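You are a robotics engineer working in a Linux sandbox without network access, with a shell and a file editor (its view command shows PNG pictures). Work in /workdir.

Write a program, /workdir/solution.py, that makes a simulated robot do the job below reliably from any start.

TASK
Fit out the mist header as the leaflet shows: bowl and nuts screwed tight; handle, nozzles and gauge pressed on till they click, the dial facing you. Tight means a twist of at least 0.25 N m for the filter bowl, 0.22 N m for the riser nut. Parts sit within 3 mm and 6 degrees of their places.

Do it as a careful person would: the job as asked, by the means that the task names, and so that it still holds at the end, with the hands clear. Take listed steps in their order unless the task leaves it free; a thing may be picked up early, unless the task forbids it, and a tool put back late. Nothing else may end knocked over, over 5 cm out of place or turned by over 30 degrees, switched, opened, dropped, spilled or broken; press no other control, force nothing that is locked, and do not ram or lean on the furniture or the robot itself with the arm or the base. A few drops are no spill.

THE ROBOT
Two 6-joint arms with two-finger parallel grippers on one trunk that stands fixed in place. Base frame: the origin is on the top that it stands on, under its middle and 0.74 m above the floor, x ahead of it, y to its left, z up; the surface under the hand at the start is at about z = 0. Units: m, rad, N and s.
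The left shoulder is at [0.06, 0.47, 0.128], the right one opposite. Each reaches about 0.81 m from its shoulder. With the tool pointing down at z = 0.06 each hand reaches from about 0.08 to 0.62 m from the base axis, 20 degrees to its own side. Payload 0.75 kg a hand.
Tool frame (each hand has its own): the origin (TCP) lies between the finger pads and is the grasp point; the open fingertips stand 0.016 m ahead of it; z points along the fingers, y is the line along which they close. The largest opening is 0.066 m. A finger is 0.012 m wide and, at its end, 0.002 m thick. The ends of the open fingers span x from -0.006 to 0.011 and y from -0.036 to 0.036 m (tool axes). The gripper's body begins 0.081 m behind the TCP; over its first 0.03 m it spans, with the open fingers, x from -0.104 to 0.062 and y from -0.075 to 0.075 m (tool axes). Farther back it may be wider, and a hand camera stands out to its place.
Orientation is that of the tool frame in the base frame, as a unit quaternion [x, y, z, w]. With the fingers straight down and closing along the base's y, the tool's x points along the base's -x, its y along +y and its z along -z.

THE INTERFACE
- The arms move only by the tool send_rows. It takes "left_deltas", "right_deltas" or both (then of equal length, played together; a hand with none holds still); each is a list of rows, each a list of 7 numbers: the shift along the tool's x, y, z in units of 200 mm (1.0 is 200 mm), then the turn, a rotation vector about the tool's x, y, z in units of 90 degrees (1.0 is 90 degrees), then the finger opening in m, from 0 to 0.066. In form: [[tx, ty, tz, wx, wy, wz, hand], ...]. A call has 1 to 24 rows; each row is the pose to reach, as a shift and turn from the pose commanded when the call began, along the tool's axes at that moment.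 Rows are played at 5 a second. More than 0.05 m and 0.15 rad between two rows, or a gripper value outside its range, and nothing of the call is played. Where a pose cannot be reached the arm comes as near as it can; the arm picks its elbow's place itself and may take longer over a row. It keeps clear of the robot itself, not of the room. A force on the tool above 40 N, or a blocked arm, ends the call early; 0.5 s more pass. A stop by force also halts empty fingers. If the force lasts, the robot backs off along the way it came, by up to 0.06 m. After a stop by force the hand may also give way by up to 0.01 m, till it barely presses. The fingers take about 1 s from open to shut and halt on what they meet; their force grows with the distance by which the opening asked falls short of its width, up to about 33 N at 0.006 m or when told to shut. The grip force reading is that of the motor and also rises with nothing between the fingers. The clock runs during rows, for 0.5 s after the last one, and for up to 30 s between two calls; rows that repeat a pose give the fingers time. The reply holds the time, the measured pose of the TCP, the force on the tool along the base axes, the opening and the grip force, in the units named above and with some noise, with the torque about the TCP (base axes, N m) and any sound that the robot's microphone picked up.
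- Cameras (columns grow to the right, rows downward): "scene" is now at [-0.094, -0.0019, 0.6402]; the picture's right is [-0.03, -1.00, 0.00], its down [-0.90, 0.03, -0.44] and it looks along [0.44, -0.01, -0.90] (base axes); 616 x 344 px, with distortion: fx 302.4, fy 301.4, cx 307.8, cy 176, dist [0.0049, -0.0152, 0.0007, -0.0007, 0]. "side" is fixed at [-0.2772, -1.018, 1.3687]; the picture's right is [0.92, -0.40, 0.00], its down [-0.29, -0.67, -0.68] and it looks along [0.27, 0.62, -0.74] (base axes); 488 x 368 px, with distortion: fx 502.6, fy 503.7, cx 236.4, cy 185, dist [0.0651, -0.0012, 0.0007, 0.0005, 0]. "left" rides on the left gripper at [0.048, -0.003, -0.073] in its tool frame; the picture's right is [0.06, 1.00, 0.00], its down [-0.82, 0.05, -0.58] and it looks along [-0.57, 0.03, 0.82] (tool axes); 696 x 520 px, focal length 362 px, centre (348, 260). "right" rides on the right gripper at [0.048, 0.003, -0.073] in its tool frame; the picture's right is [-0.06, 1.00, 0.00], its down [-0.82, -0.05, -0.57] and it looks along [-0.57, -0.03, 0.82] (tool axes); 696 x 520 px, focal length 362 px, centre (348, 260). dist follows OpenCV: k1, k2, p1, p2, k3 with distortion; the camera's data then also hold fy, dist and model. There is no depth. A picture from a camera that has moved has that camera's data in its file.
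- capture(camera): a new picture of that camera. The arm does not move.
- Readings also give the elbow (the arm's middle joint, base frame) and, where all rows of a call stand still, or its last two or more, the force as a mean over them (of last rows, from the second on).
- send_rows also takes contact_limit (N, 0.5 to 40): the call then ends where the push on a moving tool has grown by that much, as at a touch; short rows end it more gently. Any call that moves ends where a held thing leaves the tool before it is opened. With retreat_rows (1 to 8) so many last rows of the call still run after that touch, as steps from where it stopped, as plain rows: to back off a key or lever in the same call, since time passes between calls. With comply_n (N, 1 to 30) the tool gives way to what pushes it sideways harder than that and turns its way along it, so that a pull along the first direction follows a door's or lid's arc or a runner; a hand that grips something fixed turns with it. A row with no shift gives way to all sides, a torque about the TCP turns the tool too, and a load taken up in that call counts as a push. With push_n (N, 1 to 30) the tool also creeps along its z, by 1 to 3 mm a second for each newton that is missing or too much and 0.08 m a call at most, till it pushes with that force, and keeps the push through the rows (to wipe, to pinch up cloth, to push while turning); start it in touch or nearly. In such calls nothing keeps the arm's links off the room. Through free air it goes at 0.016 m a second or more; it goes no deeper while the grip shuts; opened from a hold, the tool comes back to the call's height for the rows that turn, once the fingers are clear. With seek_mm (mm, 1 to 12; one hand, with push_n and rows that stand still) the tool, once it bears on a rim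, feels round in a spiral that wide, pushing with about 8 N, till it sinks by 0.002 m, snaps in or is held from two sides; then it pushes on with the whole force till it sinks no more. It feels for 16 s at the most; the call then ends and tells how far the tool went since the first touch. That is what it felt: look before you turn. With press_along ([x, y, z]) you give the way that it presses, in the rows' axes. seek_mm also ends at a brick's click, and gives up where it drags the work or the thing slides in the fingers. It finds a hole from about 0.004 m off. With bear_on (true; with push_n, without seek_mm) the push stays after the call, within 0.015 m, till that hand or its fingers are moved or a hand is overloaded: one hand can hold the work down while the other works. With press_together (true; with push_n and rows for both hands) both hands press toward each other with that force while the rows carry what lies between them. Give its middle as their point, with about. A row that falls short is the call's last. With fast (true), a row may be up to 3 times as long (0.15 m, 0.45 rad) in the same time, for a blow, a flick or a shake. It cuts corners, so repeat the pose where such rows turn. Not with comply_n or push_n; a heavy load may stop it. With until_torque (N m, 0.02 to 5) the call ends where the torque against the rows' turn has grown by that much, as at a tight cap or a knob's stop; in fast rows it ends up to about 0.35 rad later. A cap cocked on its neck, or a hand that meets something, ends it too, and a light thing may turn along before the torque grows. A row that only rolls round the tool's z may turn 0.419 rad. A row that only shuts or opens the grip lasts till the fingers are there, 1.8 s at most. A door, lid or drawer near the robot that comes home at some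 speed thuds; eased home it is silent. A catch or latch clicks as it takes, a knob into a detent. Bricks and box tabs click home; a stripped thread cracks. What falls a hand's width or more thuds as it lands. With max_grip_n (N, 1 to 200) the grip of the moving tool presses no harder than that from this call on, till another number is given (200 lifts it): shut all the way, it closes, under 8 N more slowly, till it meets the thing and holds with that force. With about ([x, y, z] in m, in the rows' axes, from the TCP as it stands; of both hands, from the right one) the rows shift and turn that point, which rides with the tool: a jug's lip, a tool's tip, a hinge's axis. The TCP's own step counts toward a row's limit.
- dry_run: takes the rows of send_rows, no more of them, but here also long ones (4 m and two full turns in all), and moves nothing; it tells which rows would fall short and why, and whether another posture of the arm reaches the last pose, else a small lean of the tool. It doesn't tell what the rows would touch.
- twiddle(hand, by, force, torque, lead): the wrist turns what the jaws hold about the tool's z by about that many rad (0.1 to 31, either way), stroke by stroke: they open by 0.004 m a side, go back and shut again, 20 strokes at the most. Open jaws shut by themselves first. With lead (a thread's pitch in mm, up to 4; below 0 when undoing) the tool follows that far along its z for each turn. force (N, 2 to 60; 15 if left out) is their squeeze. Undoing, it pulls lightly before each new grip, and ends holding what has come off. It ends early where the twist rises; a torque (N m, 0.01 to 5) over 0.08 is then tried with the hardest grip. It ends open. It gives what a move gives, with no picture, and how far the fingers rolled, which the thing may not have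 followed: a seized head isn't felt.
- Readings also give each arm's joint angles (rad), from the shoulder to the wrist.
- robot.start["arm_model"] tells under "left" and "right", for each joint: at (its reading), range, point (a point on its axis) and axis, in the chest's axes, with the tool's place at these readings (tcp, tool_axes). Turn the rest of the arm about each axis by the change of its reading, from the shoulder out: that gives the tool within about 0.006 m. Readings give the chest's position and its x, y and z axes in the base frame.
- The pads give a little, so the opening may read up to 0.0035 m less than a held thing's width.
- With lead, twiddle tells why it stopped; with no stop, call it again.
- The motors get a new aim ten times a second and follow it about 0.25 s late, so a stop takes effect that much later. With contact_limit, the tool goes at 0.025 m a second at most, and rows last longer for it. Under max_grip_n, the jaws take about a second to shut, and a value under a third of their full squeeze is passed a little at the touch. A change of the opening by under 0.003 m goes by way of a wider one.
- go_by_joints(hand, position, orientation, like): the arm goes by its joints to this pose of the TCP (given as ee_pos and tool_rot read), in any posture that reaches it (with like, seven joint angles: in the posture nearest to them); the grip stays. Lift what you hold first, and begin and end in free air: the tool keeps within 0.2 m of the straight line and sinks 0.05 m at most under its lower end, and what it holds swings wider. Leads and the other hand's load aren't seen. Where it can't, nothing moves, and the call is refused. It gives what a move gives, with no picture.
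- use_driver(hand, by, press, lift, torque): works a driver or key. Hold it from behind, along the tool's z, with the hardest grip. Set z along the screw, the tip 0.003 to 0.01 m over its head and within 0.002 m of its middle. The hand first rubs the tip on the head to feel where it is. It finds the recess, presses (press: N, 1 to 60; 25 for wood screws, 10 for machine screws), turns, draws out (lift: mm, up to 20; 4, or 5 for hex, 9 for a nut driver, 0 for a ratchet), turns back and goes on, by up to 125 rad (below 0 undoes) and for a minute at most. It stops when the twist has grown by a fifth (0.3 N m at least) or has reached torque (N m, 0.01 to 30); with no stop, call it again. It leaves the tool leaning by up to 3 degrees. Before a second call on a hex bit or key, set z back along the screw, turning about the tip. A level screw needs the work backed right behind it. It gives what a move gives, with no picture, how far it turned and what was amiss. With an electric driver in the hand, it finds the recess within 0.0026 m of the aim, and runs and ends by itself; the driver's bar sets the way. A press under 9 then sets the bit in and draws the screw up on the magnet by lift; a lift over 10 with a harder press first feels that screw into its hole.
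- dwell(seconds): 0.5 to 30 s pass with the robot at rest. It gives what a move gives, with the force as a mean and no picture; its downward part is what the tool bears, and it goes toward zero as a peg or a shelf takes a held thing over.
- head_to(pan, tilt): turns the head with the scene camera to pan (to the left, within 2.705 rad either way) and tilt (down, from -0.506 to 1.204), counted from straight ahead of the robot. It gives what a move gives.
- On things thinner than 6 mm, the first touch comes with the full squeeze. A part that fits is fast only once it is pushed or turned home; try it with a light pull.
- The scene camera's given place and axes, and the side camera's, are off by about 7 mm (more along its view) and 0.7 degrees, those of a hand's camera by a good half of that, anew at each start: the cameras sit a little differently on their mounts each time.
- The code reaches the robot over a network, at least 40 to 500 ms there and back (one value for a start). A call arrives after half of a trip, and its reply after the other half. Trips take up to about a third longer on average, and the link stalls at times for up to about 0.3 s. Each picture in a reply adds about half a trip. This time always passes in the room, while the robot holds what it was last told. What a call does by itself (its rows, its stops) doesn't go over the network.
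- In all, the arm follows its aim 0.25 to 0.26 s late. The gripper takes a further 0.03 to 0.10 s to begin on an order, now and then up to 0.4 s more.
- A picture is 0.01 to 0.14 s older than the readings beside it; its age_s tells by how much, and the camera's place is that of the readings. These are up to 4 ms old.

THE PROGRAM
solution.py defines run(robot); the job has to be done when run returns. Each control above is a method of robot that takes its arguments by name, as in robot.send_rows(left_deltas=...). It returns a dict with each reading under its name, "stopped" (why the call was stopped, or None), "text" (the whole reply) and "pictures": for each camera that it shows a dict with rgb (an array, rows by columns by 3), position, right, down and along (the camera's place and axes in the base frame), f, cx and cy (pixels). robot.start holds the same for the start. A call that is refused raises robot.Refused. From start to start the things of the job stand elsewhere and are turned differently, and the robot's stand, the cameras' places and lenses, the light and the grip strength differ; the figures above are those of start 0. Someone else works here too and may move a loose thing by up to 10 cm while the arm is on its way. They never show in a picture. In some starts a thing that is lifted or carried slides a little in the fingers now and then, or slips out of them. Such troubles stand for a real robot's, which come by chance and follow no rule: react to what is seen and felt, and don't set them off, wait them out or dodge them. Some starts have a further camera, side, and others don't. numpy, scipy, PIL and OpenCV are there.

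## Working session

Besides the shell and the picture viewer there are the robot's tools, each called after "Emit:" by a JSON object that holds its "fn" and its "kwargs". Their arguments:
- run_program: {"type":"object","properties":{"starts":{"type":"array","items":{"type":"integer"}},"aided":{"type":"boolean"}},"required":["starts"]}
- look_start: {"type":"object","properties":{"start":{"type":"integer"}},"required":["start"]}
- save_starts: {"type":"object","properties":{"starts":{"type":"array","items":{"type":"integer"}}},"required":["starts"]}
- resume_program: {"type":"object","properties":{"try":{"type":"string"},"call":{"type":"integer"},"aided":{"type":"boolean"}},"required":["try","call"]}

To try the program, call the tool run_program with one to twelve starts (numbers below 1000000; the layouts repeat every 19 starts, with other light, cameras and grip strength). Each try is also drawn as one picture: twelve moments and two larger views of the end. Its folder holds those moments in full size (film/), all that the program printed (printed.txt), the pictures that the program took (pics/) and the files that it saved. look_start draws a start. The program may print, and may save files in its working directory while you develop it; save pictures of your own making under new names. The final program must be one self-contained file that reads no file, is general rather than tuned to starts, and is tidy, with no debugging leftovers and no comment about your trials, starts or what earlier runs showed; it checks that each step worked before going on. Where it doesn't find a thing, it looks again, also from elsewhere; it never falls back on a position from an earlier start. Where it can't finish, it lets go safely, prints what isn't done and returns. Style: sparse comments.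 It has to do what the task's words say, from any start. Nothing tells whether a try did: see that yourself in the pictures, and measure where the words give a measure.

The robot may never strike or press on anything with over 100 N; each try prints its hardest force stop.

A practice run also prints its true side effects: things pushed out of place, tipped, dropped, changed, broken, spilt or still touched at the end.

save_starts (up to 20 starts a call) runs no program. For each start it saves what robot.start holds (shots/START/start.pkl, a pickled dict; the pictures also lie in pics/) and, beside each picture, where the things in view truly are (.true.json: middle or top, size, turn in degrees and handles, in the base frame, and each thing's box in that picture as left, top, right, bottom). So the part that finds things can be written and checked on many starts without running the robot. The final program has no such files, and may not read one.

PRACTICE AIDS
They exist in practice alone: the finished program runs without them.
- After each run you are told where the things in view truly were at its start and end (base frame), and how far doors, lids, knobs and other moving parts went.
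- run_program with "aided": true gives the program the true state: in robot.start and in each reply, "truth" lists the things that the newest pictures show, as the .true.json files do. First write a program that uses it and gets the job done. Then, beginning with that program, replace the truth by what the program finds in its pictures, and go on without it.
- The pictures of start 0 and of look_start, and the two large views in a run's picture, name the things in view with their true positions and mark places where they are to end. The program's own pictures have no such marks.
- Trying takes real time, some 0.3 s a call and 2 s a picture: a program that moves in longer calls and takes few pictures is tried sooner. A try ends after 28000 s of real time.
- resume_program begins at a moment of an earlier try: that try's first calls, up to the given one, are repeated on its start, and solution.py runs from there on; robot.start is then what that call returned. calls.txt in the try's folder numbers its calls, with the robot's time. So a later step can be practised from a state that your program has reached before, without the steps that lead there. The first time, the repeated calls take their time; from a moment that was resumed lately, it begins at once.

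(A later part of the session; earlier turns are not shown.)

```bash
cd /workdir && cat src/d_view.py src/e_fit.py
```

```text
# ---------------------------------------------------------------- pictures

# Brightness counts for less than hue, since shading changes it.
TONES = np.array([[0.35, 0.35, 0.35], [1.0, 0.0, -1.0], [-0.7, 1.4, -0.7]], np.float32)


def hues(rgb):
    """Brightness, red over green and green over blue, as logarithms."""
    return np.log(rgb + 8) @ np.array([[0, 1, 0], [1, -1, 1], [0, 0, -1]], np.float32)


def nearness(seen, paint):
    typical = hues(PALETTE[paint])
    scatter = 0.055 + 0.13 * norm(typical[1:] - hues(PALETTE[0])[1:]) ** 2 + 0.04 * (typical[0] < 4.1)
    miss = (seen - typical) / np.array([0.28, scatter, 1.2 * scatter], np.float32)
    return (1 + np.einsum("...i,...i", miss, miss) / 10) ** -6


class View:
    """A picture without distortion, its colours scaled to the bench, and its camera's pose."""

    def __init__(self, picture, unsure=0):
        rgb, self.f, self.unsure = picture["rgb"], float(picture["f"]), unsure
        self.centre = np.array([picture["cx"], picture["cy"]], float) - 0.5
        if picture.get("dist") is not None:
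            lens = [np.array([[self.f, 0, self.centre[0]], [0, fy, self.centre[1]], [0, 0, 1]])
                    for fy in (picture.get("fy", self.f), self.f)]
            rgb = cv2.undistort(rgb, lens[0], np.array(picture["dist"], float), None, lens[1])
        axes = np.array([picture[k] for k in ("right", "down", "along")], float).T
        self.camera = pose(picture["position"], Rotation.from_matrix(axes).as_matrix())
        self.rgb = rgb.astype(np.float32) * self.gain(rgb)
        self.tones = self.rgb @ TONES.T
        self.free = np.ones(rgb.shape[:2], bool)
        self.blurs, self.likenesses = {}, {}

    @staticmethod
    def gain(rgb):
        r, g, b = (cv2.blur(rgb, (5, 5))[::4, ::4].reshape(-1, 3).astype(np.float32) + 1).T
        woody = (r > 60) & (r > 1.15 * g) & (r < 1.7 * g) & (g > 1.15 * b) & (g < 2.1 * b)
        if woody.mean() < 0.03:
            return np.ones(3, np.float32)
        return PALETTE[PAINT["wood"]] / np.median([r[woody], g[woody], b[woody]], axis=1)

    @property
    def eye(self):
        return self.camera[:3, 3]

    def project(self, points):
        local = carry(inverse(self.camera), points)
        return self.centre + self.f * local[..., :2] / np.maximum(local[..., 2:], 1e-3)

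    def rays(self, pixels):
        flat = (np.asarray(pixels, float) - self.centre) / self.f
        return unit(np.concatenate([flat, np.ones_like(flat[..., :1])], -1)) @ self.camera[:3, :3].T

    def on_level(self, pixels, z):
        rays = self.rays(pixels)
        return self.eye + rays * (z - self.eye[2]) / np.minimum(rays[..., 2:], -0.02)

    def shows(self, pixels, border=3):
        rows, columns = self.free.shape
        u, v = np.round(np.moveaxis(np.clip(pixels, -9, 9999), -1, 0)).astype(int)
        inside = (u >= border) & (u < columns - border) & (v >= border) & (v < rows - border)
        return inside & self.free[np.clip(v, 0, rows - 1), np.clip(u, 0, columns - 1)]

    def sample(self, pixels, blur):
        if blur not in self.blurs:
            self.blurs[blur] = cv2.GaussianBlur(self.tones, (0, 0), blur)
        pixels = pixels.astype(np.float32)
        return cv2.remap(self.blurs[blur], pixels[..., 0], pixels[..., 1], cv2.INTER_LINEAR,
                         borderMode=cv2.BORDER_REPLICATE)

    def likeness(self, paint):
        """For each pixel, how much it looks like this paint rather than the bench, from 0 to 1."""
        if not self.likenesses:
            self.likenesses["hues"] = hues(cv2.GaussianBlur(self.rgb, (0, 0), 0.6))
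        if paint not in self.likenesses:
            own, wood = (nearness(self.likenesses["hues"], p) for p in (paint, PAINT["wood"]))
            self.likenesses[paint] = own / (own + wood * (paint != PAINT["wood"]) + 0.03)
        return self.likenesses[paint]


class Outline:
    """Points on the edges that a shape should show, with the change of colour across each."""

    def __init__(self, points, tangents, change):
        self.points, self.tangents, self.change = points, tangents, change

    def __len__(self):
        return len(self.points)

    def at(self, frame):
        return Outline(carry(frame, self.points), self.tangents @ frame[:3, :3].T, self.change)

    def only(self, keep):
        return Outline(self.points[keep], self.tangents[keep], self.change[keep])

    def flat(self, view):
        pixels = view.project(self.points)
        along = unit(view.project(self.points + 1e-4 * self.tangents) - pixels)
        return pixels, along[:, ::-1] * (1, -1)


def outline(view, shape, around=Shape(), spacing=4.0):
    """The visible edges of shape, among the things around it."""
    step = spacing * norm(shape.frames[:, :3, 3] - view.eye).min() / view.f
    points, tangents, solids = shape.edges(view.eye, step)
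    line = Outline(points, tangents, np.zeros((len(points), 3)))
    keep = view.shows(view.project(points))
    line, solids, world = line.only(keep), solids[keep], shape + around
    if len(line):
        away = line.points - view.eye
        keep = world.cast(view.eye, unit(away), 0.1 * MM)[0] > norm(away) - 0.3 * MM
        line, solids = line.only(keep), solids[keep]
    if len(line):
        pixels, normals = line.flat(view)
        hits = [world.cast(view.eye, view.rays(pixels + normals * k)) for k in (-2, -0.3, 0.3, 2)]
        far_a, a, b, far_b = (hit[1] for hit in hits)
        line.change = (PALETTE[b] - PALETTE[a]) @ TONES.T
        keep = (a == far_a) & (b == far_b) & (a != PAINT["any"]) & (b != PAINT["any"])
        keep &= (norm(line.change) > 15) & ((hits[1][2] == solids) | (hits[2][2] == solids))
        line = line.only(keep)
    return line


def find_edges(view, line, reach):
    """Across each point: how far off the best edge of the right kind lies, and how clear it is."""
    pixels, normals = line.flat(view)
    offsets = np.arange(-reach - 1.5, reach + 1.6, 0.5)
    spots = pixels[:, None] + normals[:, None] * offsets[:, None]
    along = normals[:, None, ::-1] * (1, -1)
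    colour = sum(view.sample(spots + k * along, 0.7) for k in (-1.2, 0, 1.2)) / 3
    slope = (colour[:, 4:] - colour[:, :-4]) / 2
    size = norm(line.change)[:, None]
    rise = np.einsum("nkc,nc->nk", slope, line.change / size)
    fitting = np.clip(rise / (norm(slope) + 1e-3), 0, 1) ** 2
    strength = np.minimum(rise / (0.2 * size), 1.0) * fitting
    offsets = offsets[2:-2]
    peak = np.zeros(rise.shape, bool)
    peak[:, 1:-1] = (rise[:, 1:-1] >= rise[:, :-2]) & (rise[:, 1:-1] > rise[:, 2:])
    worth = np.where(peak, strength * np.exp(-0.5 * (offsets / reach) ** 2), 0)
    worth[~view.shows(spots[:, 2:-2], 1)] = 0
    best, n = np.clip(worth.argmax(1), 1, len(offsets) - 2), np.arange(len(line))
    before, top, after = (rise[n, best + k] for k in (-1, 0, 1))
    fine = np.clip(0.5 * (before - after) / np.minimum(before - 2 * top + after, -1e-6), -1, 1)
    clear = np.where(worth[n, best] > 0.1, strength[n, best], 0)
    return offsets[best] + 0.5 * fine, clear


def slopes(view, line, about):
    """How each edge point moves across its edge, per shift and per turn about a point."""
    _, normals = line.flat(view)
    local = carry(inverse(view.camera), line.points)
    depth = local[:, 2:]
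    push = np.hstack([normals, -(normals * local[:, :2]).sum(1, keepdims=True) / depth])
    push = (view.f * push / depth) @ view.camera[:3, :3].T
    return np.hstack([push, np.cross(line.points - about, push)])


def slide(view, line, reach):
    """The shift in the picture, up to reach pixels, that lays the outline best on edges."""
    step = 2.0 if reach > 12 else 1.0
    line = line.only(slice(None, None, len(line) // 250 + 1))
    pixels, normals = line.flat(view)
    run = np.arange(-reach, reach + 0.1, step)
    shifts = np.stack(np.meshgrid(run, run), -1).reshape(-1, 2)
    spots = pixels[:, None] + shifts
    across = 1.2 * step * normals[:, None]
    change = view.sample(spots + across, 0.7 * step) - view.sample(spots - across, 0.7 * step)
    size = norm(line.change)[:, None]
    rise = np.einsum("nkc,nc->nk", change, line.change / size)
    worth = np.clip(rise / (0.5 * size), 0, 1) * (rise / (norm(change) + 1e-3)) ** 4
    worth = np.where(view.shows(spots), worth, 0.2).mean(0)
    worth *= 1 - 0.15 * (norm(shifts) / reach) ** 2
    return shifts[worth.argmax()]


class Fit:
    """A pose fitted to a picture; share is the part of the outline that lies on edges."""

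    def __init__(self, frame, share=0.0, count=0, weight=None):
        self.frame, self.share, self.count, self.weight = frame, share, count, weight

    def good(self, share=0.55, count=25):
        return self.share >= share and self.count >= count


def doubt(frame, shift, turn):
    """The weight of a guess that is good to so many mm and degrees along a frame's axes."""
    axes = np.kron(np.eye(2), frame[:3, :3])
    sigma = np.r_[np.ones(3) * shift * MM, np.ones(3) * turn * DEG]
    return axes @ np.diag(sigma ** -2) @ axes.T


def fit(view, trace, guess, weight, about=None, search=0, reaches=(6, 4, 2.5, 2)):
    """Moves a pose till the outline trace(pose) lies on the picture's edges.

    The guess holds it back with weight, as a shift and a turn about the point about.
    """
    about = guess[:3, 3] if about is None else about
    pivot = carry(inverse(guess), about)
    frame, seen = guess, np.zeros((6, 6))
    for reach in (None,) * bool(search) + tuple(reaches):
        line = trace(frame)
        if len(line) < 8:
            return Fit(guess)
        if reach is None:
            offset = line.flat(view)[1] @ slide(view, line, search)
            clear, scale = np.ones(len(line)), 1e3
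        else:
            (offset, clear), scale = find_edges(view, line, reach), 0.25 * reach + 0.2
        at = carry(frame, pivot)
        slope, step = slopes(view, line, at), np.zeros(6)
        strain = np.r_[at - about, rotvec(frame @ inverse(guess))]
        for soft in (3, 2, 1.5, 1, 1):
            trust = clear / (1 + ((offset - slope @ step) / (soft * scale)) ** 2) ** 2
            trust = trust / (max(scale, 1.0) if reach else 4.0) ** 2
            seen = slope.T @ (slope * trust[:, None])
            step = np.linalg.solve(seen + weight, slope.T @ (trust * offset) - weight @ strain)
        frame = twist(step[:3], step[3:], at) @ frame
    on_edge = (np.abs(offset - slope @ step) < 1.2) & (clear > 0.25)
    return Fit(frame, on_edge.mean(), int(on_edge.sum()), seen)
```

```bash
cd /workdir && cat src/f_kin.py src/g_fingers.py src/h_find.py
```

```text
# ---------------------------------------------------------------- kinematics

class Chain:
    """One arm: waist, shoulder, elbow and a wrist whose axes meet. At zero it points straight up."""

    def __init__(self, model, chest):
        self.used = [i for i, axis in enumerate(model["axis"]) if norm(axis) > 0.5]
        points, axes, at, limits = (np.array(model[k])[self.used] for k in ("point", "axis", "at", "range"))
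        upper, fore, hand = points[2] - points[1], points[4] - points[2], model["tcp"] - points[4]
        lean = np.arctan2(upper @ np.cross(axes[1], Z), upper[2]) - at[1]
        self.signs = np.sign([axes[0] @ Z, 1, 1, axes[3] @ fore, 1, axes[5] @ hand])
        self.zero = np.array([0, lean, -lean, 0, 0, 0])
        self.limits = np.sort(limits.T * self.signs + self.zero, axis=0)
        self.shoulder = points[1] + chest
        self.upper, self.fore, self.hand = norm(upper), norm(fore), norm(hand)

    def from_reading(self, angles):
        return np.array(angles)[self.used] * self.signs + self.zero

    def to_reading(self, joints):
        angles = np.zeros(7)
        angles[self.used] = (joints - self.zero) * self.signs
        return angles.tolist()

    def jacobian(self, joints):
        """The tool's pose, and how it shifts and turns with each joint."""
        frame, points, axes = pose(self.shoulder), [], []
        lengths = (0, self.upper, self.fore, 0, self.hand, 0)
        for axis, angle, length in zip((Z, Y, Y, Z, Y, Z), joints, lengths):
            points.append(frame[:3, 3])
            axes.append(frame[:3, :3] @ axis)
            frame = frame @ pose(turn=axis * angle) @ pose(Z * length)
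        return frame, np.vstack([np.cross(axes, frame[:3, 3] - points).T, np.transpose(axes)])

    def forward(self, joints):
        return self.jacobian(joints)[0]

    def wrist(self, tool):
        return tool[:3, 3] - self.hand * tool[:3, 2] - self.shoulder

    def solve(self, tool, spare=0.0):
        """The joint angles for a pose; None unless all lie spare rad within their limits."""
        x, y, z = wrist = self.wrist(tool)
        cosine = (wrist @ wrist - self.upper ** 2 - self.fore ** 2) / (2 * self.upper * self.fore)
        if abs(cosine) > np.cos(0.06 + 1.5 * spare):
            return None
        waist, elbow = np.arctan2(y, x), np.arccos(cosine)
        shoulder = np.arctan2(np.hypot(x, y), z) - np.arctan2(
            self.fore * np.sin(elbow), self.upper + self.fore * cosine)
        turn = (inverse(pose(turn=Z * waist) @ pose(turn=Y * (shoulder + elbow))) @ tool)[:3, :3]
        joints = np.array([waist, shoulder, elbow, np.arctan2(turn[1, 2], turn[0, 2]),
                           np.arccos(np.clip(turn[2, 2], -1, 1)), np.arctan2(turn[2, 1], -turn[2, 0])])
        inside = (joints > self.limits[0] + spare) & (joints < self.limits[1] - spare)
        return joints if inside.all() else None


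class Misreading:
    """How far the tool truly lies from its reading, learnt from pictures of the header.

    The unknowns are offsets of the joints, of the arm's foot and of the tool. What they
    leave unexplained in the latest picture is added near that posture.
    """

    def __init__(self, chain):
        self.chain = chain
        sigma = np.r_[np.array([1.0, 0.5, 0.7, 2.5, 2.5, 2.5]) * DEG, 10 * MM, 10 * MM, 4 * MM,
                      np.full(3, 1.5 * MM), np.full(2, 0.4 * DEG)]
        self.offsets, self.spread = np.zeros(len(sigma)), np.diag(sigma ** 2)
        self.rest = np.linalg.inv(doubt(np.eye(4), 0.9, 0.25))
        self.latest, self.left_over = np.zeros(6), np.zeros(6)

    def terms(self, joints):
        tool, jacobian = self.chain.jacobian(joints)
        axes = np.kron(np.eye(2), tool[:3, :3])
        return np.hstack([jacobian, np.eye(6)[:, :3], axes[:, :5]])

    def error(self, joints):
        near = np.exp(-(norm(joints - self.latest) / 0.8) ** 4)
        return self.terms(joints) @ self.offsets + near * self.left_over

    def weight(self, joints):
        terms = self.terms(joints)
        return np.linalg.inv(terms @ self.spread @ terms.T + 2 * self.rest)

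    def learn(self, joints, error, weight):
        terms = self.terms(joints)
        noise = self.rest + np.linalg.inv(weight + doubt(np.eye(4), 100, 30))
        if norm(joints - self.latest) < 0.15:
            noise = 10 * noise
        gain = self.spread @ terms.T @ np.linalg.inv(terms @ self.spread @ terms.T + noise)
        self.offsets = self.offsets + gain @ (error - terms @ self.offsets)
        self.spread = self.spread - gain @ terms @ self.spread
        self.latest, self.left_over = joints, error - terms @ self.offsets


# ---------------------------------------------------------------- the fingers in the hand camera

# Corners of one finger's outline in mm, in tool axes; y counts from its pad.
TIP_NEAR, TIP_FAR = np.array([8.92, 0.18, 16.68]), np.array([-1.13, -0.14, 15.91])
BACK_NEAR, BACK_FAR = np.array([14.74, 15.57, -15.0]), np.array([-19.93, 5.12, -35.0])
FINGER = np.array([TIP_NEAR, (18.4, 25.2, -35), (18.4, 70, -35), (10, 70, -65),
                   (-27.3, 7.2, -55.4), TIP_FAR])


def finger_points(points, opening, side):
    return (points * MM + Y * opening / 2) * (1, side, 1)


def finger_outline(opening):
    points, tangents = [], []
    for side in (1, -1):
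        for a, b, run in ((BACK_NEAR, TIP_NEAR, np.linspace(0, 0.95, 40)),
                          (TIP_NEAR, TIP_FAR, np.linspace(0.15, 0.85, 8)),
                          (TIP_FAR, BACK_FAR, np.linspace(0.04, 1, 40))):
            points.append(finger_points(a + run[:, None] * (b - a), opening, side))
            tangents.append(np.tile(unit(b - a) * (side, 1, side), (len(run), 1)))
    change = (PALETTE[PAINT["black"]] - PALETTE[PAINT["wood"]]) @ TONES.T
    points = np.vstack(points)
    return Outline(points, np.vstack(tangents), np.tile(change, (len(points), 1)))


def hide_fingers(view, tool, opening):
    mask = np.zeros(view.free.shape, np.uint8)
    for side in (1, -1):
        corners = view.project(carry(tool, finger_points(FINGER, opening, side)))
        cv2.fillPoly(mask, [np.round(corners).astype(np.int32)], 1)
    view.free = cv2.dilate(mask, np.ones((7, 7), np.uint8)) == 0


def camera_mount(hand):
    """Where the hand camera is meant to sit, in the tool frame."""
    sin, cos = np.sin(34.85 * DEG), np.cos(34.85 * DEG)
    axes = np.array([[0, 1, 0], [-cos, 0, -sin], [-sin, 0, cos]]).T
    return pose(turn=Z * (-3.43 if hand == "left" else 3.43) * DEG) @ pose((0.048, 0, -0.073), axes)


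def gripper(opening):
    """The gripper as boxes in the tool frame: five for its body, then those of the fingers."""
    boxes = [((-25, -78, -111), (30, 78, -81)), ((30, -14, -105), (62, 14, -69)),
             ((-106, -30, -160), (-45, 30, -105)), ((-30, -30, -230), (35, 30, -111)),
             ((-60, -30, -160), (-30, 30, -111))]
    pad = opening / MM / 2
    for x0, x1, thick, z0, z1 in ((-27, 33, 32, -81, -40), (-20, 21, 25, -40, -25), (-15, 17, 18.5, -25, -12),
                                  (-10, 14, 13, -12, -2), (-7, 12, 9, -2, 7), (-4, 10.5, 5, 7, 16)):
        boxes += [((x0, pad, z0), (x1, pad + thick, z1)), ((x0, -pad - thick, z0), (x1, -pad, z1))]
    return joined(block(low, high, "any") for low, high in boxes)


# ---------------------------------------------------------------- finding things

CELL = 4 * MM
GRID = np.stack(np.meshgrid(np.arange(-0.08, 0.7, CELL), np.arange(-0.62, 0.62, CELL), [0.0],
                            indexing="ij"), -1)[:, :, 0]
UNTELLING = [PAINT[name] for name in ("wood", "any", "hole", "brass")]


def lookup(image, pixels, outside=0.0):
    pixels = np.clip(pixels, -9, 9999).astype(np.float32)
    return cv2.remap(image, pixels, None, cv2.INTER_LINEAR, borderValue=outside)


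def spot_bar(view, height, areas):
    """Where something that lies about along y shows best; areas(x, y) gives its paints, in mm."""
    pixels = view.project(GRID + height * Z)
    run = np.arange(-70, 71) * CELL / MM
    u, v = np.meshgrid(run, run, indexing="ij")
    best = (-1.0, None)
    for yaw in np.arange(-120, -59, 2) * DEG:
        paints = areas(u * np.cos(yaw) + v * np.sin(yaw), v * np.cos(yaw) - u * np.sin(yaw))
        worth = sum(cv2.filter2D(lookup(view.likeness(PAINT[name]), pixels), -1,
                                 (area / area.sum()).astype(np.float32), borderType=cv2.BORDER_CONSTANT)
                    for name, area in paints.items())
        at = np.unravel_index(worth.argmax(), worth.shape)
        best = max(best, (worth[at], upright(GRID[at], yaw)), key=lambda option: option[0])
    return best[1]


def spot_header(view):
    """The header's pose, or None: a white bar on wood, with the dark filter head near one end."""
    def areas(x, y):
        head = np.hypot(x - FILTER_X, y)
        return {"white": (abs(x - 10) < 222) & (abs(y) < 9) & (head > 34), "black": head < 20,
                "wood": (abs(x) < 262) & (abs(y) < 45) & (head > 45) & ((abs(y) > 30) | (x > 248))}

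    guess = spot_bar(view, 50 * MM, areas)
    found = fit(view, lambda frame: outline(view, HEADER.at(frame), spacing=2), guess,
                doubt(guess, (15, 15, 1), (0.3, 0.3, 3)), search=8, reaches=(3, 2, 2))
    return upright(found.frame[:3, 3] * (1, 1, 0), yaw_of(found.frame)) if found.good(0.45) else None


def spot_leaflet(view, header):
    """The pose of the leaflet's foot, which stands behind the header, or None."""
    inside = np.array([(x, 0, z) for x in np.linspace(-200, 200, 21) for z in (6, 14)]
                      + [(x, 0, z) for x in (-203, 203) for z in range(20, 200, 12)]) * MM
    outside = np.array([(x, 0, -8) for x in np.linspace(-200, 200, 42)]
                       + [(x, 0, z) for x in (-219, 219) for z in range(20, 200, 12)]) * MM
    lean = pose(turn=LEAFLET.frames[0, :3, :3])
    paper = view.likeness(PAINT["steel"])
    shifts = np.stack(np.meshgrid(np.arange(-0.2, 0.2, CELL), np.arange(0.08, 0.3, CELL), [0]), -1)
    places, best = carry(header, shifts.reshape(-1, 1, 3)), (0.35, None)
    for yaw in yaw_of(header) + np.arange(-20, 21, 1.5) * DEG:
        turn = pose(turn=Z * yaw) @ lean
        worth = (lookup(paper, view.project(places + carry(turn, inside)), 0.3)
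                 - lookup(paper, view.project(places + carry(turn, outside)), 0.3)).mean(1)
        best = max(best, (worth.max(), upright(places[worth.argmax(), 0], yaw)), key=lambda option: option[0])
    return best[1]


def uncovered(view, shape):
    """The pixels in which none of shape shows, other than its wood."""
    mask = np.zeros(view.free.shape, np.uint8)
    angle = (np.arange(12) + 0.5) * np.pi / 6
    ring = np.array([(np.cos(a), np.sin(a), z) for a in angle for z in (-1, 1)])
    for frame, half, boxy, paints in zip(*shape.fields()):
        corners = carry(frame, (np.sign(ring) if boxy else ring) * half)
        if paints[0] != PAINT["wood"] and (corners - view.eye).dot(view.camera[:3, 2]).max() > 0.02:
            pixels = np.clip(view.project(corners), -9999, 9999).astype(np.int32)
            cv2.fillConvexPoly(mask, cv2.convexHull(pixels), 1)
    return (view.free & (cv2.dilate(mask, np.ones((3, 3), np.uint8)) == 0)).astype(np.float32)


def probes(view, shape):
    """Points that show shape from this view with their paints, and points just around it."""
    pixels = view.project(shape.cloud(15 * MM))
    low, high = pixels.min(0), pixels.max(0)
    step = max(norm(high - low) / 36, 0.7)
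    grid = np.stack(np.meshgrid(*(np.arange(a - 5 * step, b + 5 * step, step) for a, b in zip(low, high))), -1)
    rays = view.rays(grid.reshape(-1, 2))
    depth, paint, _ = shape.cast(view.eye, rays)
    hit = (paint != PAINT["wood"]).astype(np.uint8).reshape(grid.shape[:2])
    around = cv2.dilate(hit, np.ones((9, 9), np.uint8)) > cv2.dilate(hit, np.ones((3, 3), np.uint8))
    points = view.eye + rays * np.where(np.isfinite(depth), depth, np.median(depth[hit.ravel() > 0]))[:, None]
    inner, outer = (at[::len(at) // 70 + 1] for at in map(np.flatnonzero, (~np.isin(paint, UNTELLING), around)))
    return points[inner], paint[inner], points[outer]


def resemblance(view, shape, shifts, clear):
    """How well shape, shifted by each of shifts, stands out from the bench in the clear pixels."""
    inner, paints, outer = probes(view, shape)
    inner, outer = (view.project(points + shifts[:, None]) for points in (inner, outer))
    own, beside = np.zeros(inner.shape[:2]), np.zeros(outer.shape[:2])
    for paint in set(paints):
        own[:, paints == paint] = lookup(view.likeness(paint), inner[:, paints == paint])
        beside = np.maximum(beside, lookup(view.likeness(paint), outer))
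    inner, outer = lookup(clear, inner), lookup(clear, outer)
    return (((own * inner).sum(1) / (inner.sum(1) + 0.1 * len(paints))
             - (beside * outer).sum(1) / (outer.sum(1) + 1e-3)) * np.minimum(inner.mean(1) / 0.5, 1))


def sightings(view, kind, stances, clear, count=5):
    """The places where a part shows best in one of the stances, as (worth, pose)."""
    paints = set(kind.shape.paints.ravel()) - set(UNTELLING)
    hint = np.max([view.likeness(paint) for paint in paints], 0) * clear
    found = []
    for stance in stances:
        keys = carry(stance, [(x * kind.width, 0, kind.grip) for x in (0, -0.45, 0.45)])
        cells = GRID[np.max([lookup(hint, view.project(GRID + key)) for key in keys], 0) > 0.5]
        cells = cells[(cells - view.eye) @ view.camera[:3, 2] > 0.08]
        tiles = np.floor(cells[:, :2] / 0.1) @ (100, 1)
        for tile in np.unique(tiles):
            near = cells[tiles == tile]
            middle = near.mean(0)
            worth = resemblance(view, kind.shape.at(moved(stance, middle)), near - middle, clear)
            found += [(worth[i], moved(stance, near[i])) for i in np.flatnonzero(worth > 0.25)]
    best = []
    for worth, frame in sorted(found, key=lambda option: -option[0]):
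        if len(best) < count and all(norm(frame[:3, 3] - other[:3, 3]) > 0.03 for _, other in best):
            best.append((worth, frame))
    return best
```

```bash
cd /workdir && cat src/i_arm.py src/j_bench.py
```

```text
# ---------------------------------------------------------------- moving an arm

def dead_band(joints):
    """A joint stays put while its aim leads it by its sag, give or take its friction."""
    upper, fore = np.sin(joints[1]), np.sin(joints[1] + joints[2])
    sag = np.array([0, -16.6 * upper - 10.8 * fore, -9.7 * fore, 0, -1, 0])
    return sag * 1e-3, (np.array([4, 3, 4, 1.5, 1.5, 3]) + 0.5 * np.abs(sag)) * 1e-3


def pulled_in(chain, tool, reach):
    """The pose, shifted level toward the shoulder till the wrist is within reach of it."""
    wrist = chain.wrist(tool)
    excess = norm(wrist[:2]) - np.sqrt(max(reach ** 2 - wrist[2] ** 2, 0.02))
    return moved(tool, -max(excess, 0) * unit(wrist * (1, 1, 0)))


def sweep(chain, start, goal, shift=0.03, turn=0.11, samples=8):
    """Joint angles from start to goal, in steps that shift and turn the tool by no more than that."""
    tools = [chain.forward(joints) for joints in np.linspace(start, goal, samples + 1)]
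    steps = np.array([gap(a, b) for a, b in zip(tools, tools[1:])])
    count = int(samples * max(norm(steps[:, :3]).max() / shift, norm(steps[:, 3:]).max() / turn)) + 1
    return list(np.linspace(start, goal, count + 1)[1:])


class Arm:
    """Moves a hand to true poses, and keeps track of the aim that the motors have.

    load is the thing in the fingers, and held its pose in the tool frame.
    """

    def __init__(self, robot, hand):
        self.robot, self.hand, self.side = robot, hand, 1 if hand == "left" else -1
        self.chain = Chain(robot.start["arm_model"][hand], robot.start["chest position"])
        self.misreading = Misreading(self.chain)
        self.mount = camera_mount(hand)
        self.opening, self.load, self.held, self.clicked = OPEN, None, None, False
        self.read(robot.start)

    def read(self, reply):
        """Takes in a reply; the aim is then only a guess, unless the caller knows it."""
        joints = self.chain.from_reading(reply[self.hand + "_joint angles"])
        tool, jacobian = self.chain.jacobian(joints)
        slope, miss = jacobian[:3], reply[self.hand + "_ee_pos"] - tool[:3, 3]
        self.joints = joints + slope.T @ np.linalg.solve(slope @ slope.T + 0.05 * np.eye(3), miss)
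        self.gap, self.force, self.torque = (
            np.array(reply[self.hand + key]) for key in ("_finger_gap", "_force", "_ft_torque"))
        self.aim, self.sure = self.joints, False
        return reply

    def true_pose(self, joints):
        return nudged(self.chain.forward(joints), self.misreading.error(joints))

    @property
    def tool(self):
        return self.true_pose(self.joints)

    @property
    def shape(self):
        """The arm's links and its gripper, with some to spare."""
        lean = pose(self.chain.shoulder, Z * self.joints[0]) @ pose(turn=Y * self.joints[1])
        fore = lean @ pose(Z * self.chain.upper, Y * self.joints[2])
        return (block((-75, -45, 0), (45, 45, 340), "any").at(lean) + post(42, -30, 320, "any").at(fore)
                + gripper(self.gap).at(self.tool))

    def solve(self, tool, spare=0.0, rounds=3):
        """The joint readings at which the tool truly has this pose, or None."""
        joints = self.chain.solve(pulled_in(self.chain, tool, 0.595), -1e-3)
        for _ in range(rounds):
            if joints is not None:
                joints = self.chain.solve(nudged(tool, -self.misreading.error(joints)), spare)
        return joints

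    def regain_aim(self):
        """After a stop the aim isn't known well; this sets it outright, to where the arm is."""
        if self.sure:
            return
        aim = np.clip(self.joints + dead_band(self.joints)[0], *self.chain.limits)
        tool = self.chain.forward(aim)
        try:
            reply = self.read(self.robot.go_by_joints(
                hand=self.hand, position=tool[:3, 3].tolist(),
                orientation=Rotation.from_matrix(tool[:3, :3]).as_quat().tolist(),
                like=self.chain.to_reading(aim)))
        except self.robot.Refused:
            return
        if not reply["stopped"]:
            self.aim, self.sure = aim, True

    def send(self, aims, **options):
        start, sure = inverse(self.chain.forward(self.aim)), self.sure
        steps = [start @ self.chain.forward(aim) for aim in aims]
        rows = [[*(s[:3, 3] / 0.2).tolist(), *(rotvec(s) / (np.pi / 2)).tolist(), float(self.opening)]
                for s in steps]
        try:
            reply = self.read(self.robot.send_rows(**{self.hand + "_deltas": rows}, **options))
        except self.robot.Refused as refusal:
            self.sure = False
            raise Trouble(f"a move was refused ({refusal})") from None
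        self.clicked |= any(sound in reply["text"] for sound in ("heard: snap", "heard: click"))
        halted = reply["stopped"] or "out of reach" in reply["text"]
        if not halted:
            self.aim, self.sure = aims[-1], sure
        if self.load and self.gap < self.load.kind.width - 6 * MM:
            name, self.load = self.load.kind.name, None
            raise Trouble(f"the {name} slipped out of the fingers")
        if halted and not (reply["stopped"] and "until_torque" in options):
            raise Trouble(reply["stopped"] or "the arm can't get there")
        return reply

    def play(self, path, **options):
        """Takes the joints along path, each led by its sag and friction; tells if it went all the way."""
        if any(joints is None for joints in path):
            raise Trouble("the place is out of reach")
        aims, joints = [self.aim], self.joints
        for goal in path:
            step = np.where(np.abs(goal - joints) > 1e-3, goal - joints, 0)
            joints = joints + step
            sag, friction = dead_band(joints)
            aims += sweep(self.chain, aims[-1], joints + sag + np.sign(step) * friction, 0.045, 0.14, 1)
        return not any(self.send(aims[i:i + 24], **options)["stopped"] for i in range(1, len(aims), 24))

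    def straight(self, start, goal, step):
        """Joint angles along a line, with None where it is out of reach."""
        miss = gap(start, goal)
        count = int(max(norm(miss[:3]) / step, norm(miss[3:]) / 0.08)) + 1
        return [self.solve(between(start, goal, (i + 1) / count)) for i in range(count)]

    def line(self, goal, step=6 * MM):
        return self.play(self.straight(self.tool, goal, step))

    def relax(self):
        self.play([self.joints])

    def fingers(self, opening):
        self.opening = opening
        self.send([self.aim])

    def look(self):
        view = View(self.robot.capture(camera=self.hand)["pictures"][self.hand])
        view.camera = self.tool @ self.mount
        hide_fingers(view, self.tool, self.gap)
        return view

    def find_mount(self, picture):
        """Finds how the camera sits from the open fingers in its picture."""
        view = View(picture)
        view.camera = camera_mount(self.hand)
        found = max((fit(view, finger_outline(self.gap).at, pose(view.camera[:3, 2] * depth * MM),
                         doubt(np.eye(4), 6, 0.4), view.eye, 45, (10, 6, 4, 2.5, 2))
                     for depth in range(-12, 13, 3)), key=lambda option: option.share)
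        if found.good(0.8):
            self.mount = inverse(found.frame) @ view.camera
        return found.good(0.8)

    def find_self(self, view, header, around):
        """Corrects the tool's pose, and the view's, by where the header shows among things around."""
        tool = self.tool
        held = self.load.kind.shape.at(tool @ self.held) if self.load else Shape()
        found = fit(view, lambda frame: outline(view, HEADER.at(frame), around.at(frame @ inverse(header)) + held),
                    header, self.misreading.weight(self.joints), about=tool[:3, 3],
                    search=50, reaches=(12, 8, 6, 4, 2.5, 2, 2))
        if found.good(0.55, 100):
            error = gap(self.chain.forward(self.joints), header @ inverse(found.frame) @ tool)
            self.misreading.learn(self.joints, error, found.weight)
            view.camera = self.tool @ self.mount
        return found.good(0.55, 100)

    def find_load(self, view, around):
        """Finds how the load sits in the fingers: about as before, unless it has plainly slid."""
        kind, tool = self.load.kind, self.tool
        guess = tool @ self.held
        firm, slid = (
            fit(view, lambda frame: outline(view, kind.shape.at(frame), around, spacing=3), guess,
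                doubt(tool, shift, turn), about=carry(guess, Z * kind.grip), search=search, reaches=reaches)
            for shift, turn, search, reaches in (((0.8, 0.3, 0.5), (0.4, 0.6, 0.3), 0, (4, 3, 2, 2)),
                                                 ((4, 0.5, 4), (1, 5, 0.5), 30, (12, 8, 6, 4, 3, 2, 2))))
        found = slid if slid.count > 1.15 * firm.count + 5 else firm
        if found.good(0.4):
            self.held = inverse(tool) @ found.frame
        return found.good(0.4)


# ---------------------------------------------------------------- what is on the bench

class Thing:
    """A part; its place is known to about unsure mm. On a thread, it has been turned so far."""

    def __init__(self, kind, frame, unsure=2.0):
        self.kind, self.frame, self.unsure, self.turned = kind, frame, unsure, 0.0

    @property
    def shape(self):
        return self.kind.shape.at(self.frame)

    @property
    def cloud(self):
        return carry(self.frame, self.kind.cloud)


class Bench:
    """The header, the parts that are loose or fitted, and the stands that parts wait on."""

    def __init__(self, header, leaflet):
        self.header = header
        self.fixtures = HEADER.at(header) + (BODY + LEAFLET.at(leaflet)).blank()
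        self.fixed = self.fixtures.cloud(16 * MM)
        self.loose, self.fitted, self.stands = [], [], {}

    def shapes(self, without=None):
        return joined(thing.shape for thing in self.loose + self.fitted if thing is not without)

    def cloud(self, without=None):
        stands = [cloud for kind, cloud in self.stands.items() if not without or kind is not without.kind]
        return np.vstack([self.fixed, *stands]
                         + [thing.cloud for thing in self.loose + self.fitted if thing is not without])

    def seat(self, kind, x):
        return self.header @ pose((x * MM, 0, kind.seat))

    def missing(self, kind):
        return len(STEPS[kind]) - sum(thing.kind is kind for thing in self.loose + self.fitted)

    def match(self, view, thing, far, rise=0.3, lean=0.2):
        """Fits a thing that is up to about far mm off, rise mm in height and lean degrees."""
        kind, guess = thing.kind, thing.frame
        around = self.fixtures + self.shapes(thing)
        stand = post(30, -8, 14, "wood") if kind is RISER and guess[2, 3] < 0.02 else Shape()
        scale = view.f * MM / norm(guess[:3, 3] - view.eye)
        return fit(view, lambda frame: outline(view, kind.shape.at(frame), around + stand.at(frame), 2 + (scale > 1)),
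                   guess, doubt(upright(guess[:3, 3]), (far, far, rise), (lean, lean, 20 if kind.period else 0.01)),
                   search=int(min(1.5 * far * scale, 40)), reaches=(8, 5, 3, 2, 2) if scale > 1 else (4, 3, 2, 2))

    def clear_pixels(self, view, without=None):
        return uncovered(view, self.fixtures + self.shapes(without))

    def check(self, view, thing, rise=0.3):
        """Updates a loose thing from a view, and forgets it where it is plainly gone."""
        clear = self.clear_pixels(view, thing)
        pixels = view.project(thing.cloud[None])
        if lookup(view.free.astype(np.float32), pixels).mean() < 0.5:
            return False
        found = self.match(view, thing, max(thing.unsure, 6), rise)
        likeness = resemblance(view, thing.kind.shape.at(found.frame), np.zeros((1, 3)), clear)[0]
        hidden = lookup(clear, pixels).mean() < 0.8
        if found.good(0.45, 15) and (hidden or likeness * found.share > 0.22):
            unsure = 20 * norm(found.frame[:3, 3] - view.eye) + view.unsure
            if unsure < thing.unsure + 3 or norm(gap(thing.frame, found.frame)[:3]) > 2 * unsure * MM:
                thing.frame, thing.unsure = levelled(thing.frame, found.frame), unsure
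            return True
        if not hidden and likeness * found.share < 0.12:
            self.loose.remove(thing)
        return False

    def search(self, view, without=()):
        """Adds the missing parts that show in a view, the plainest first."""
        clear, options = self.clear_pixels(view), []
        for kind in STEPS:
            if self.missing(kind) > (kind in without):
                for _, frame in sightings(view, kind, stances(kind), clear):
                    found = self.match(view, Thing(kind, frame), 4)
                    options.append((found.share, Thing(kind, levelled(frame, found.frame), 10 + view.unsure)))
        while options:
            options = [(share, thing) for share, thing in options if self.missing(thing.kind) > (thing.kind in without)
                       and all(norm(thing.frame[:2, 3] - other.frame[:2, 3]) > 0.8 * (thing.kind.radius + other.kind.radius)
                               for other in self.loose)]
            worth = [share * resemblance(view, thing.shape, np.zeros((1, 3)), clear)[0] for share, thing in options]
            if max(worth, default=0) < 0.27:
                break
            self.loose.append(options.pop(np.argmax(worth))[1])
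            clear = self.clear_pixels(view)
        self.note_stands(view)

    def update(self, view):
        for thing in list(self.loose):
            if norm(thing.frame[:3, 3] - view.eye) < 0.42 or view.unsure:
                self.check(view, thing)
        self.search(view)

    def note_stands(self, view):
        """The seal waits on a rest, the risers in a block that has a spare hole at its long end."""
        seals, risers = ([thing.frame[:3, 3] * (1, 1, 0) for thing in self.loose
                          if thing.kind is kind and abs(thing.frame[2, 3] - kind.stand) < 4 * MM]
                         for kind in (SEAL, RISER))
        if seals:
            self.stands[SEAL] = post(48, 0, 16, "wood").cloud(12 * MM) + seals[0]
        if len(risers) == 3 and RISER not in self.stands:
            middle = np.mean(risers, 0)
            way = unit(max(risers, key=lambda at: norm(at - middle)) - middle)
            holes = view.project(middle + 22 * MM * Z + np.array([[way], [-way]]) * np.linspace(0.108, 0.122, 9)[:, None])
            dark = (1 - view.likeness(PAINT["wood"])) * self.clear_pixels(view)
            way = way * (1, -1)[lookup(dark, holes).max(1).argmax()]
            self.stands[RISER] = block((-70, -30, 0), (140, 30, 22), "wood").at(
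                upright(middle, np.arctan2(way[1], way[0]))).cloud(12 * MM)


def stances(kind):
    """The poses, about the origin, in which a part may be found."""
    yaws = np.arange(0, kind.period, np.pi / 4) if kind.period else [0]
    return [upright(Z * height, yaw) for yaw in yaws for height in {kind.stand, 0.0}]


def levelled(before, after):
    """The pose after, but leaning just as before did."""
    return pose(after[:3, 3], (pose(turn=Z * gap(before, after)[5]) @ before)[:3, :3])
```

```bash
cd /workdir && cat src/k_plan.py
```

```text
# ---------------------------------------------------------------- planning

DOWN = np.diag([-1.0, 1.0, -1.0])
PAD_X = 2 * MM
TILTS = np.array([0, 7, -7, 14, -14, 21, -21, 28, -28]) * DEG
RELAY_COST, HOPELESS = 3.0, 25.0


def grasp(kind, yaw, tilt):
    """The tool's pose in a part's frame; with tilt above zero the camera's side is the lower."""
    return (upright(Z * kind.grip, yaw) @ pose(turn=-Y * tilt) @ pose(turn=DOWN)
            @ pose((-PAD_X, 0, -kind.ahead)))


def twins(frame, period):
    """The poses in which a part looks the same."""
    return [frame @ pose(turn=Z * yaw) for yaw in np.arange(0, 6.28, period or 15 * DEG)]


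def room(body, tool, cloud):
    """How far each solid of body, carried by the tool, keeps from the cloud and the bench."""
    near = carry(inverse(tool), cloud[norm(cloud - carry(tool, -0.08 * Z)) < 0.19])
    frames = tool @ body.frames
    above = frames[:, 2, 3] - (np.abs(frames[:, 2, :3]) * body.halves).sum(1) + 4 * MM
    return np.minimum(body.distances(near).min(1, initial=0.1), above)


def crowding(rooms):
    """The cost of passing things that closely; the gripper's body wants more room than its fingers."""
    scale = np.where(np.arange(len(rooms)) < 5, 7 * MM, 3 * MM)
    return np.exp(-np.maximum(rooms, -0.01) / scale).max() * 5 + 20 * (rooms.min() < 0)


def strain(arm, tools):
    """The cost of the postures for these poses; infinite if one is out of reach."""
    cost = 0.0
    for tool in tools:
        joints = arm.solve(tool, 0.1, rounds=1)
        if joints is None:
            return np.inf
        cost = max(cost, (np.exp(-(joints[2] - 0.25) / 0.15) + np.exp(-(joints[4] - 0.3) / 0.2)
                          + np.exp((joints[2] - 2.6) / 0.1) + 0.1 * (joints[5] / 2) ** 2))
    return cost


def beside(cloud, kind, seat):
    """The cloud without what a part sits on or over."""
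    local = carry(inverse(seat), cloud)
    return cloud[(norm(local[:, :2]) > 0.03) | (local[:, 2] > kind.height)]


def holds(kind, shifts=(0,)):
    """The ways to hold a part, each with its cost."""
    return [(0.5 * ((tilt - kind.tilt) / (14 * DEG)) ** 2 + abs(shift) / 0.02, pose(X * shift) @ grasp(kind, yaw, tilt))
            for shift in shifts for tilt in TILTS for yaw in ((0, np.pi) if kind.period else (0,))]


class Move:
    """One carry: arm takes the thing, seen as frame, with hold; it goes to the place x or to spot."""

    def __init__(self, arm, thing, frame, hold, x=None, spot=None):
        self.arm, self.thing, self.frame, self.hold, self.x, self.spot = arm, thing, frame, hold, x, spot


class Planner:
    """Chooses parts, arms and grasps, and shuns tool poses that have given trouble."""

    def __init__(self, bench, arms):
        self.bench, self.arms, self.shunned = bench, arms, []

    def qualms(self, arm, tool):
        misses = [gap(tool, other) for hand, other in self.shunned if hand is arm]
        return sum(2 * np.exp(-(norm(miss[:3]) / 0.04) ** 2 - (norm(miss[3:]) / 0.6) ** 2) for miss in misses)

    def best_twin(self, arm, kind, frames, hold, rise, cloud, facing=0.0):
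        """The cheapest of frames to hold a part at, and up to rise above: (cost, frame)."""
        body, options = gripper(kind.opening), []
        for frame in frames:
            tool = frame @ hold
            cost = self.qualms(arm, tool) + facing * (1 + tool[0, 0])
            options.append((cost + strain(arm, [tool, moved(tool, rise * Z)]), frame))
        best = (np.inf, None)
        for cost, frame in sorted(options, key=lambda option: option[0]):
            if cost >= best[0]:
                break
            cost += max(crowding(room(body, moved(frame @ hold, up * Z), cloud)) for up in (0, rise / 2, rise))
            best = cheapest([best, (cost, frame)])
        return best

    def taking(self, thing, arm, hold, more=np.zeros((0, 3))):
        kind, cloud = thing.kind, np.vstack([self.bench.cloud(thing), more])
        return self.best_twin(arm, kind, twins(thing.frame, kind.period), hold, kind.clearing, cloud)

    def fitting(self, kind, x, arm, hold):
        seat = self.bench.seat(kind, x)
        return self.best_twin(arm, kind, twins(seat, kind.period), hold, max(kind.entry + 12 * MM, kind.clearing),
                              beside(self.bench.cloud(), kind, seat), 0.2)

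    def best_hold(self, options, *costs):
        """The arm and the one of the holds for which the costs are least: (cost, (arm, hold))."""
        best = (np.inf, None)
        for cost, hold in sorted(options, key=lambda option: option[0]):
            for arm in self.arms:
                total = cost
                for price in costs:
                    total += price(arm, hold)[0] if total < best[0] else 0
                best = cheapest([best, (total, (arm, hold))])
        return best

    def next_move(self, kind, xs):
        """The next carry toward filling the places xs: straight there, or to a spot on the way."""
        things = [thing for thing in self.bench.loose if thing.kind is kind]
        taking = {thing: remembered(partial(self.taking, thing)) for thing in things}
        fitting = {x: remembered(partial(self.fitting, kind, x)) for x in xs}

        @lru_cache(None)
        def way(thing, x):
            direct, choice = self.best_hold(holds(kind), taking[thing], fitting[x])
            if direct < RELAY_COST:
                return direct, choice
            halves = self.best_hold(relay_holds(thing), taking[thing])[0] + self.best_hold(holds(kind), fitting[x])[0]
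            return cheapest([(direct, choice), (halves + RELAY_COST, None)])

        pairings = [list(zip(some, order)) for some in permutations(things, min(len(things), len(xs)))
                    for order in permutations(xs, len(some))]
        pairs = min(pairings, key=lambda pairs: sum(min(way(*pair)[0], 100) for pair in pairs))
        thing, x = min(pairs, key=lambda pair: way(*pair)[0])
        cost, choice = way(thing, x)
        if cost > HOPELESS:
            raise Trouble(f"there is no room to handle the {kind.name}")
        if choice is None:
            return self.relay(thing, [x])
        return Move(choice[0], thing, taking[thing](*choice)[1], choice[1], x=x)

    def relay(self, thing, xs):
        arm, hold = self.best_hold(relay_holds(thing), partial(self.taking, thing))[1]
        return Move(arm, thing, self.taking(thing, arm, hold)[1], hold, spot=self.free_spot(thing, arm, hold, xs))

    def hemmed_in(self, thing):
        """Whether the parts that are fitted before a thing would leave little room to take it."""
        earlier = list(STEPS)[:list(STEPS).index(thing.kind) + 1]
        more = np.vstack([carry(self.bench.seat(kind, x), kind.cloud) for kind in earlier for x in STEPS[kind]])
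        if norm(more[:, :2] - thing.frame[:2, 3]).min() > 0.13:
            return False
        now, later = (self.best_hold(relay_holds(thing), partial(self.taking, thing, more=cloud))[0]
                      for cloud in (more[:0], more))
        return now < HOPELESS and later > now + RELAY_COST

    def free_spot(self, thing, arm, hold, xs):
        """A pose on the open bench where arm can stand a thing, on its way to one of the places xs."""
        kind, cloud, options = thing.kind, self.bench.cloud(thing), []
        taker = min((self.best_hold(holds(kind), partial(self.fitting, kind, x)) for x in xs),
                    key=lambda option: option[0])[1]
        taker, next_hold = taker or (arm, hold)
        for at in GRID[35:130:6, 55:260:6].reshape(-1, 3):
            tool = upright(at) @ grasp(kind, 0, 0)
            far = max(norm(hand.chain.wrist(tool)) for hand in (arm, taker))
            free = norm(cloud[:, :2] - at[:2]).min() - kind.radius
            if far < 0.6 and free > 12 * MM and carry(inverse(self.bench.header), at)[1] < -0.1:
                cost = np.exp((far - 0.57) / 0.02) + 3 * np.exp(-free / 0.02) + np.exp((0.14 - norm(at)) / 0.03)
                options.append((cost, upright(at)))
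        best = (np.inf, None)
        for cost, spot in sorted(options, key=lambda option: option[0])[:8]:
            for frame in twins(spot, 30 * DEG) if kind.period else [spot]:
                put, goal = self.best_twin(arm, kind, twins(frame, kind.period), hold, kind.clearing, cloud)
                take = self.best_twin(taker, kind, twins(frame, kind.period), next_hold, kind.clearing, cloud)[0]
                best = cheapest([best, (cost + put + min(take, 10), goal)])
        if best[0] > HOPELESS:
            raise Trouble(f"there is no free spot for the {kind.name}")
        return best[1]

    def stroke(self, kind, seat):
        """The best way to turn a part: arm, tilt, the yaws about seat to turn between, and one to come in at."""
        body, cloud = gripper(kind.width + 10 * MM), beside(self.bench.cloud(), kind, seat)
        yaws, best = np.arange(128) * np.pi / 32, (np.inf, None)

        def roll(arm, tool):
            joints = [arm.solve(moved(tool, up * Z), 0.08, rounds=2) for up in (-2 * MM, kind.travel)]
            if any(angles is None for angles in joints) or room(body, tool, cloud).min() < 3 * MM:
                return np.nan
            return joints[0][5]

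        for tilt, arm in product(TILTS, self.arms):
            lean = 0.5 * (tilt / (14 * DEG)) ** 2
            if lean + 0.5 > best[0]:
                break
            rolls = np.tile([roll(arm, seat @ grasp(kind, yaw, tilt)) for yaw in yaws[:64]], 2)
            for run in np.split(yaws, np.flatnonzero(~(np.abs(np.diff(rolls)) < 1)) + 1):
                if len(run) > 3:
                    tools = [(yaw, seat @ grasp(kind, yaw, tilt)) for yaw in run[::2]]
                    entering, yaw = cheapest([
                        (strain(arm, [moved(tool, (kind.entry + 12 * MM) * Z)]) + self.qualms(arm, tool)
                         + crowding(room(body, tool, cloud)), yaw) for yaw, tool in tools])
                    cost = lean + 3 / (run[-1] - run[0]) + 0.3 * entering
                    best = cheapest([best, (cost, (arm, tilt, run[0], run[-1], yaw))])
        if best[1] is None:
            raise Trouble(f"there is no room to turn the {kind.name}")
        return best[1]


def relay_holds(thing):
    return holds(thing.kind, (0, -18 * MM, 18 * MM) if thing.kind is HANDLE else (0,))


def remembered(price):
    known = {}

    def recall(arm, hold):
        key = (arm, hold.tobytes())
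        if key not in known:
            known[key] = price(arm, hold)
        return known[key]
    return recall


def route(arm, goal, cloud):
    """A path to goal that goes up, over and down, well clear of things."""
    start, body = arm.tool, gripper(max(arm.opening, arm.gap))
    if arm.load:
        body += arm.load.kind.shape.at(arm.held)

    def over(end, height, reach):
        rise = height - end[2, 3]
        return pulled_in(arm.chain, moved(end, Z * rise), max(
            reach, norm(arm.chain.wrist(end)) - 0.3 * rise - 0.585 + reach))

    best, lowest = (np.inf, None), max(start[2, 3], goal[2, 3])
    for reach in (0.585, 0.5, 0.4):
        for height in np.arange(lowest, max(lowest + 0.01, 0.33), 0.03):
            if best[0] < 0.01 * (height - lowest) / (10 * MM) + 0.3:
                break
            top = over(goal, height, reach)
            up = arm.straight(start, over(start, height, reach), 20 * MM)
            down = [arm.solve(top)] + arm.straight(top, goal, 15 * MM)
            if any(joints is None for joints in up + down):
                continue
            across, down = sweep(arm.chain, up[-1], down[0]), down[1:]
            cost = 0.01 * (len(up) + len(across) + len(down))
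            for joints in across + up + down:
                if cost < best[0]:
                    tool = arm.true_pose(joints)
                    away = min(norm(tool[:3, 3] - end[:3, 3]) for end in (start, goal))
                    spare = room(body, tool, cloud).min()
                    cost += np.exp(-max(spare, -0.01) / min(1 * MM + 0.1 * away, 8 * MM)) * min(away / 0.02, 1) * 4
            best = cheapest([best, (cost, up + across + down)])
    if best[1] is None:
        raise Trouble("there is no way there")
    return best[1]
```

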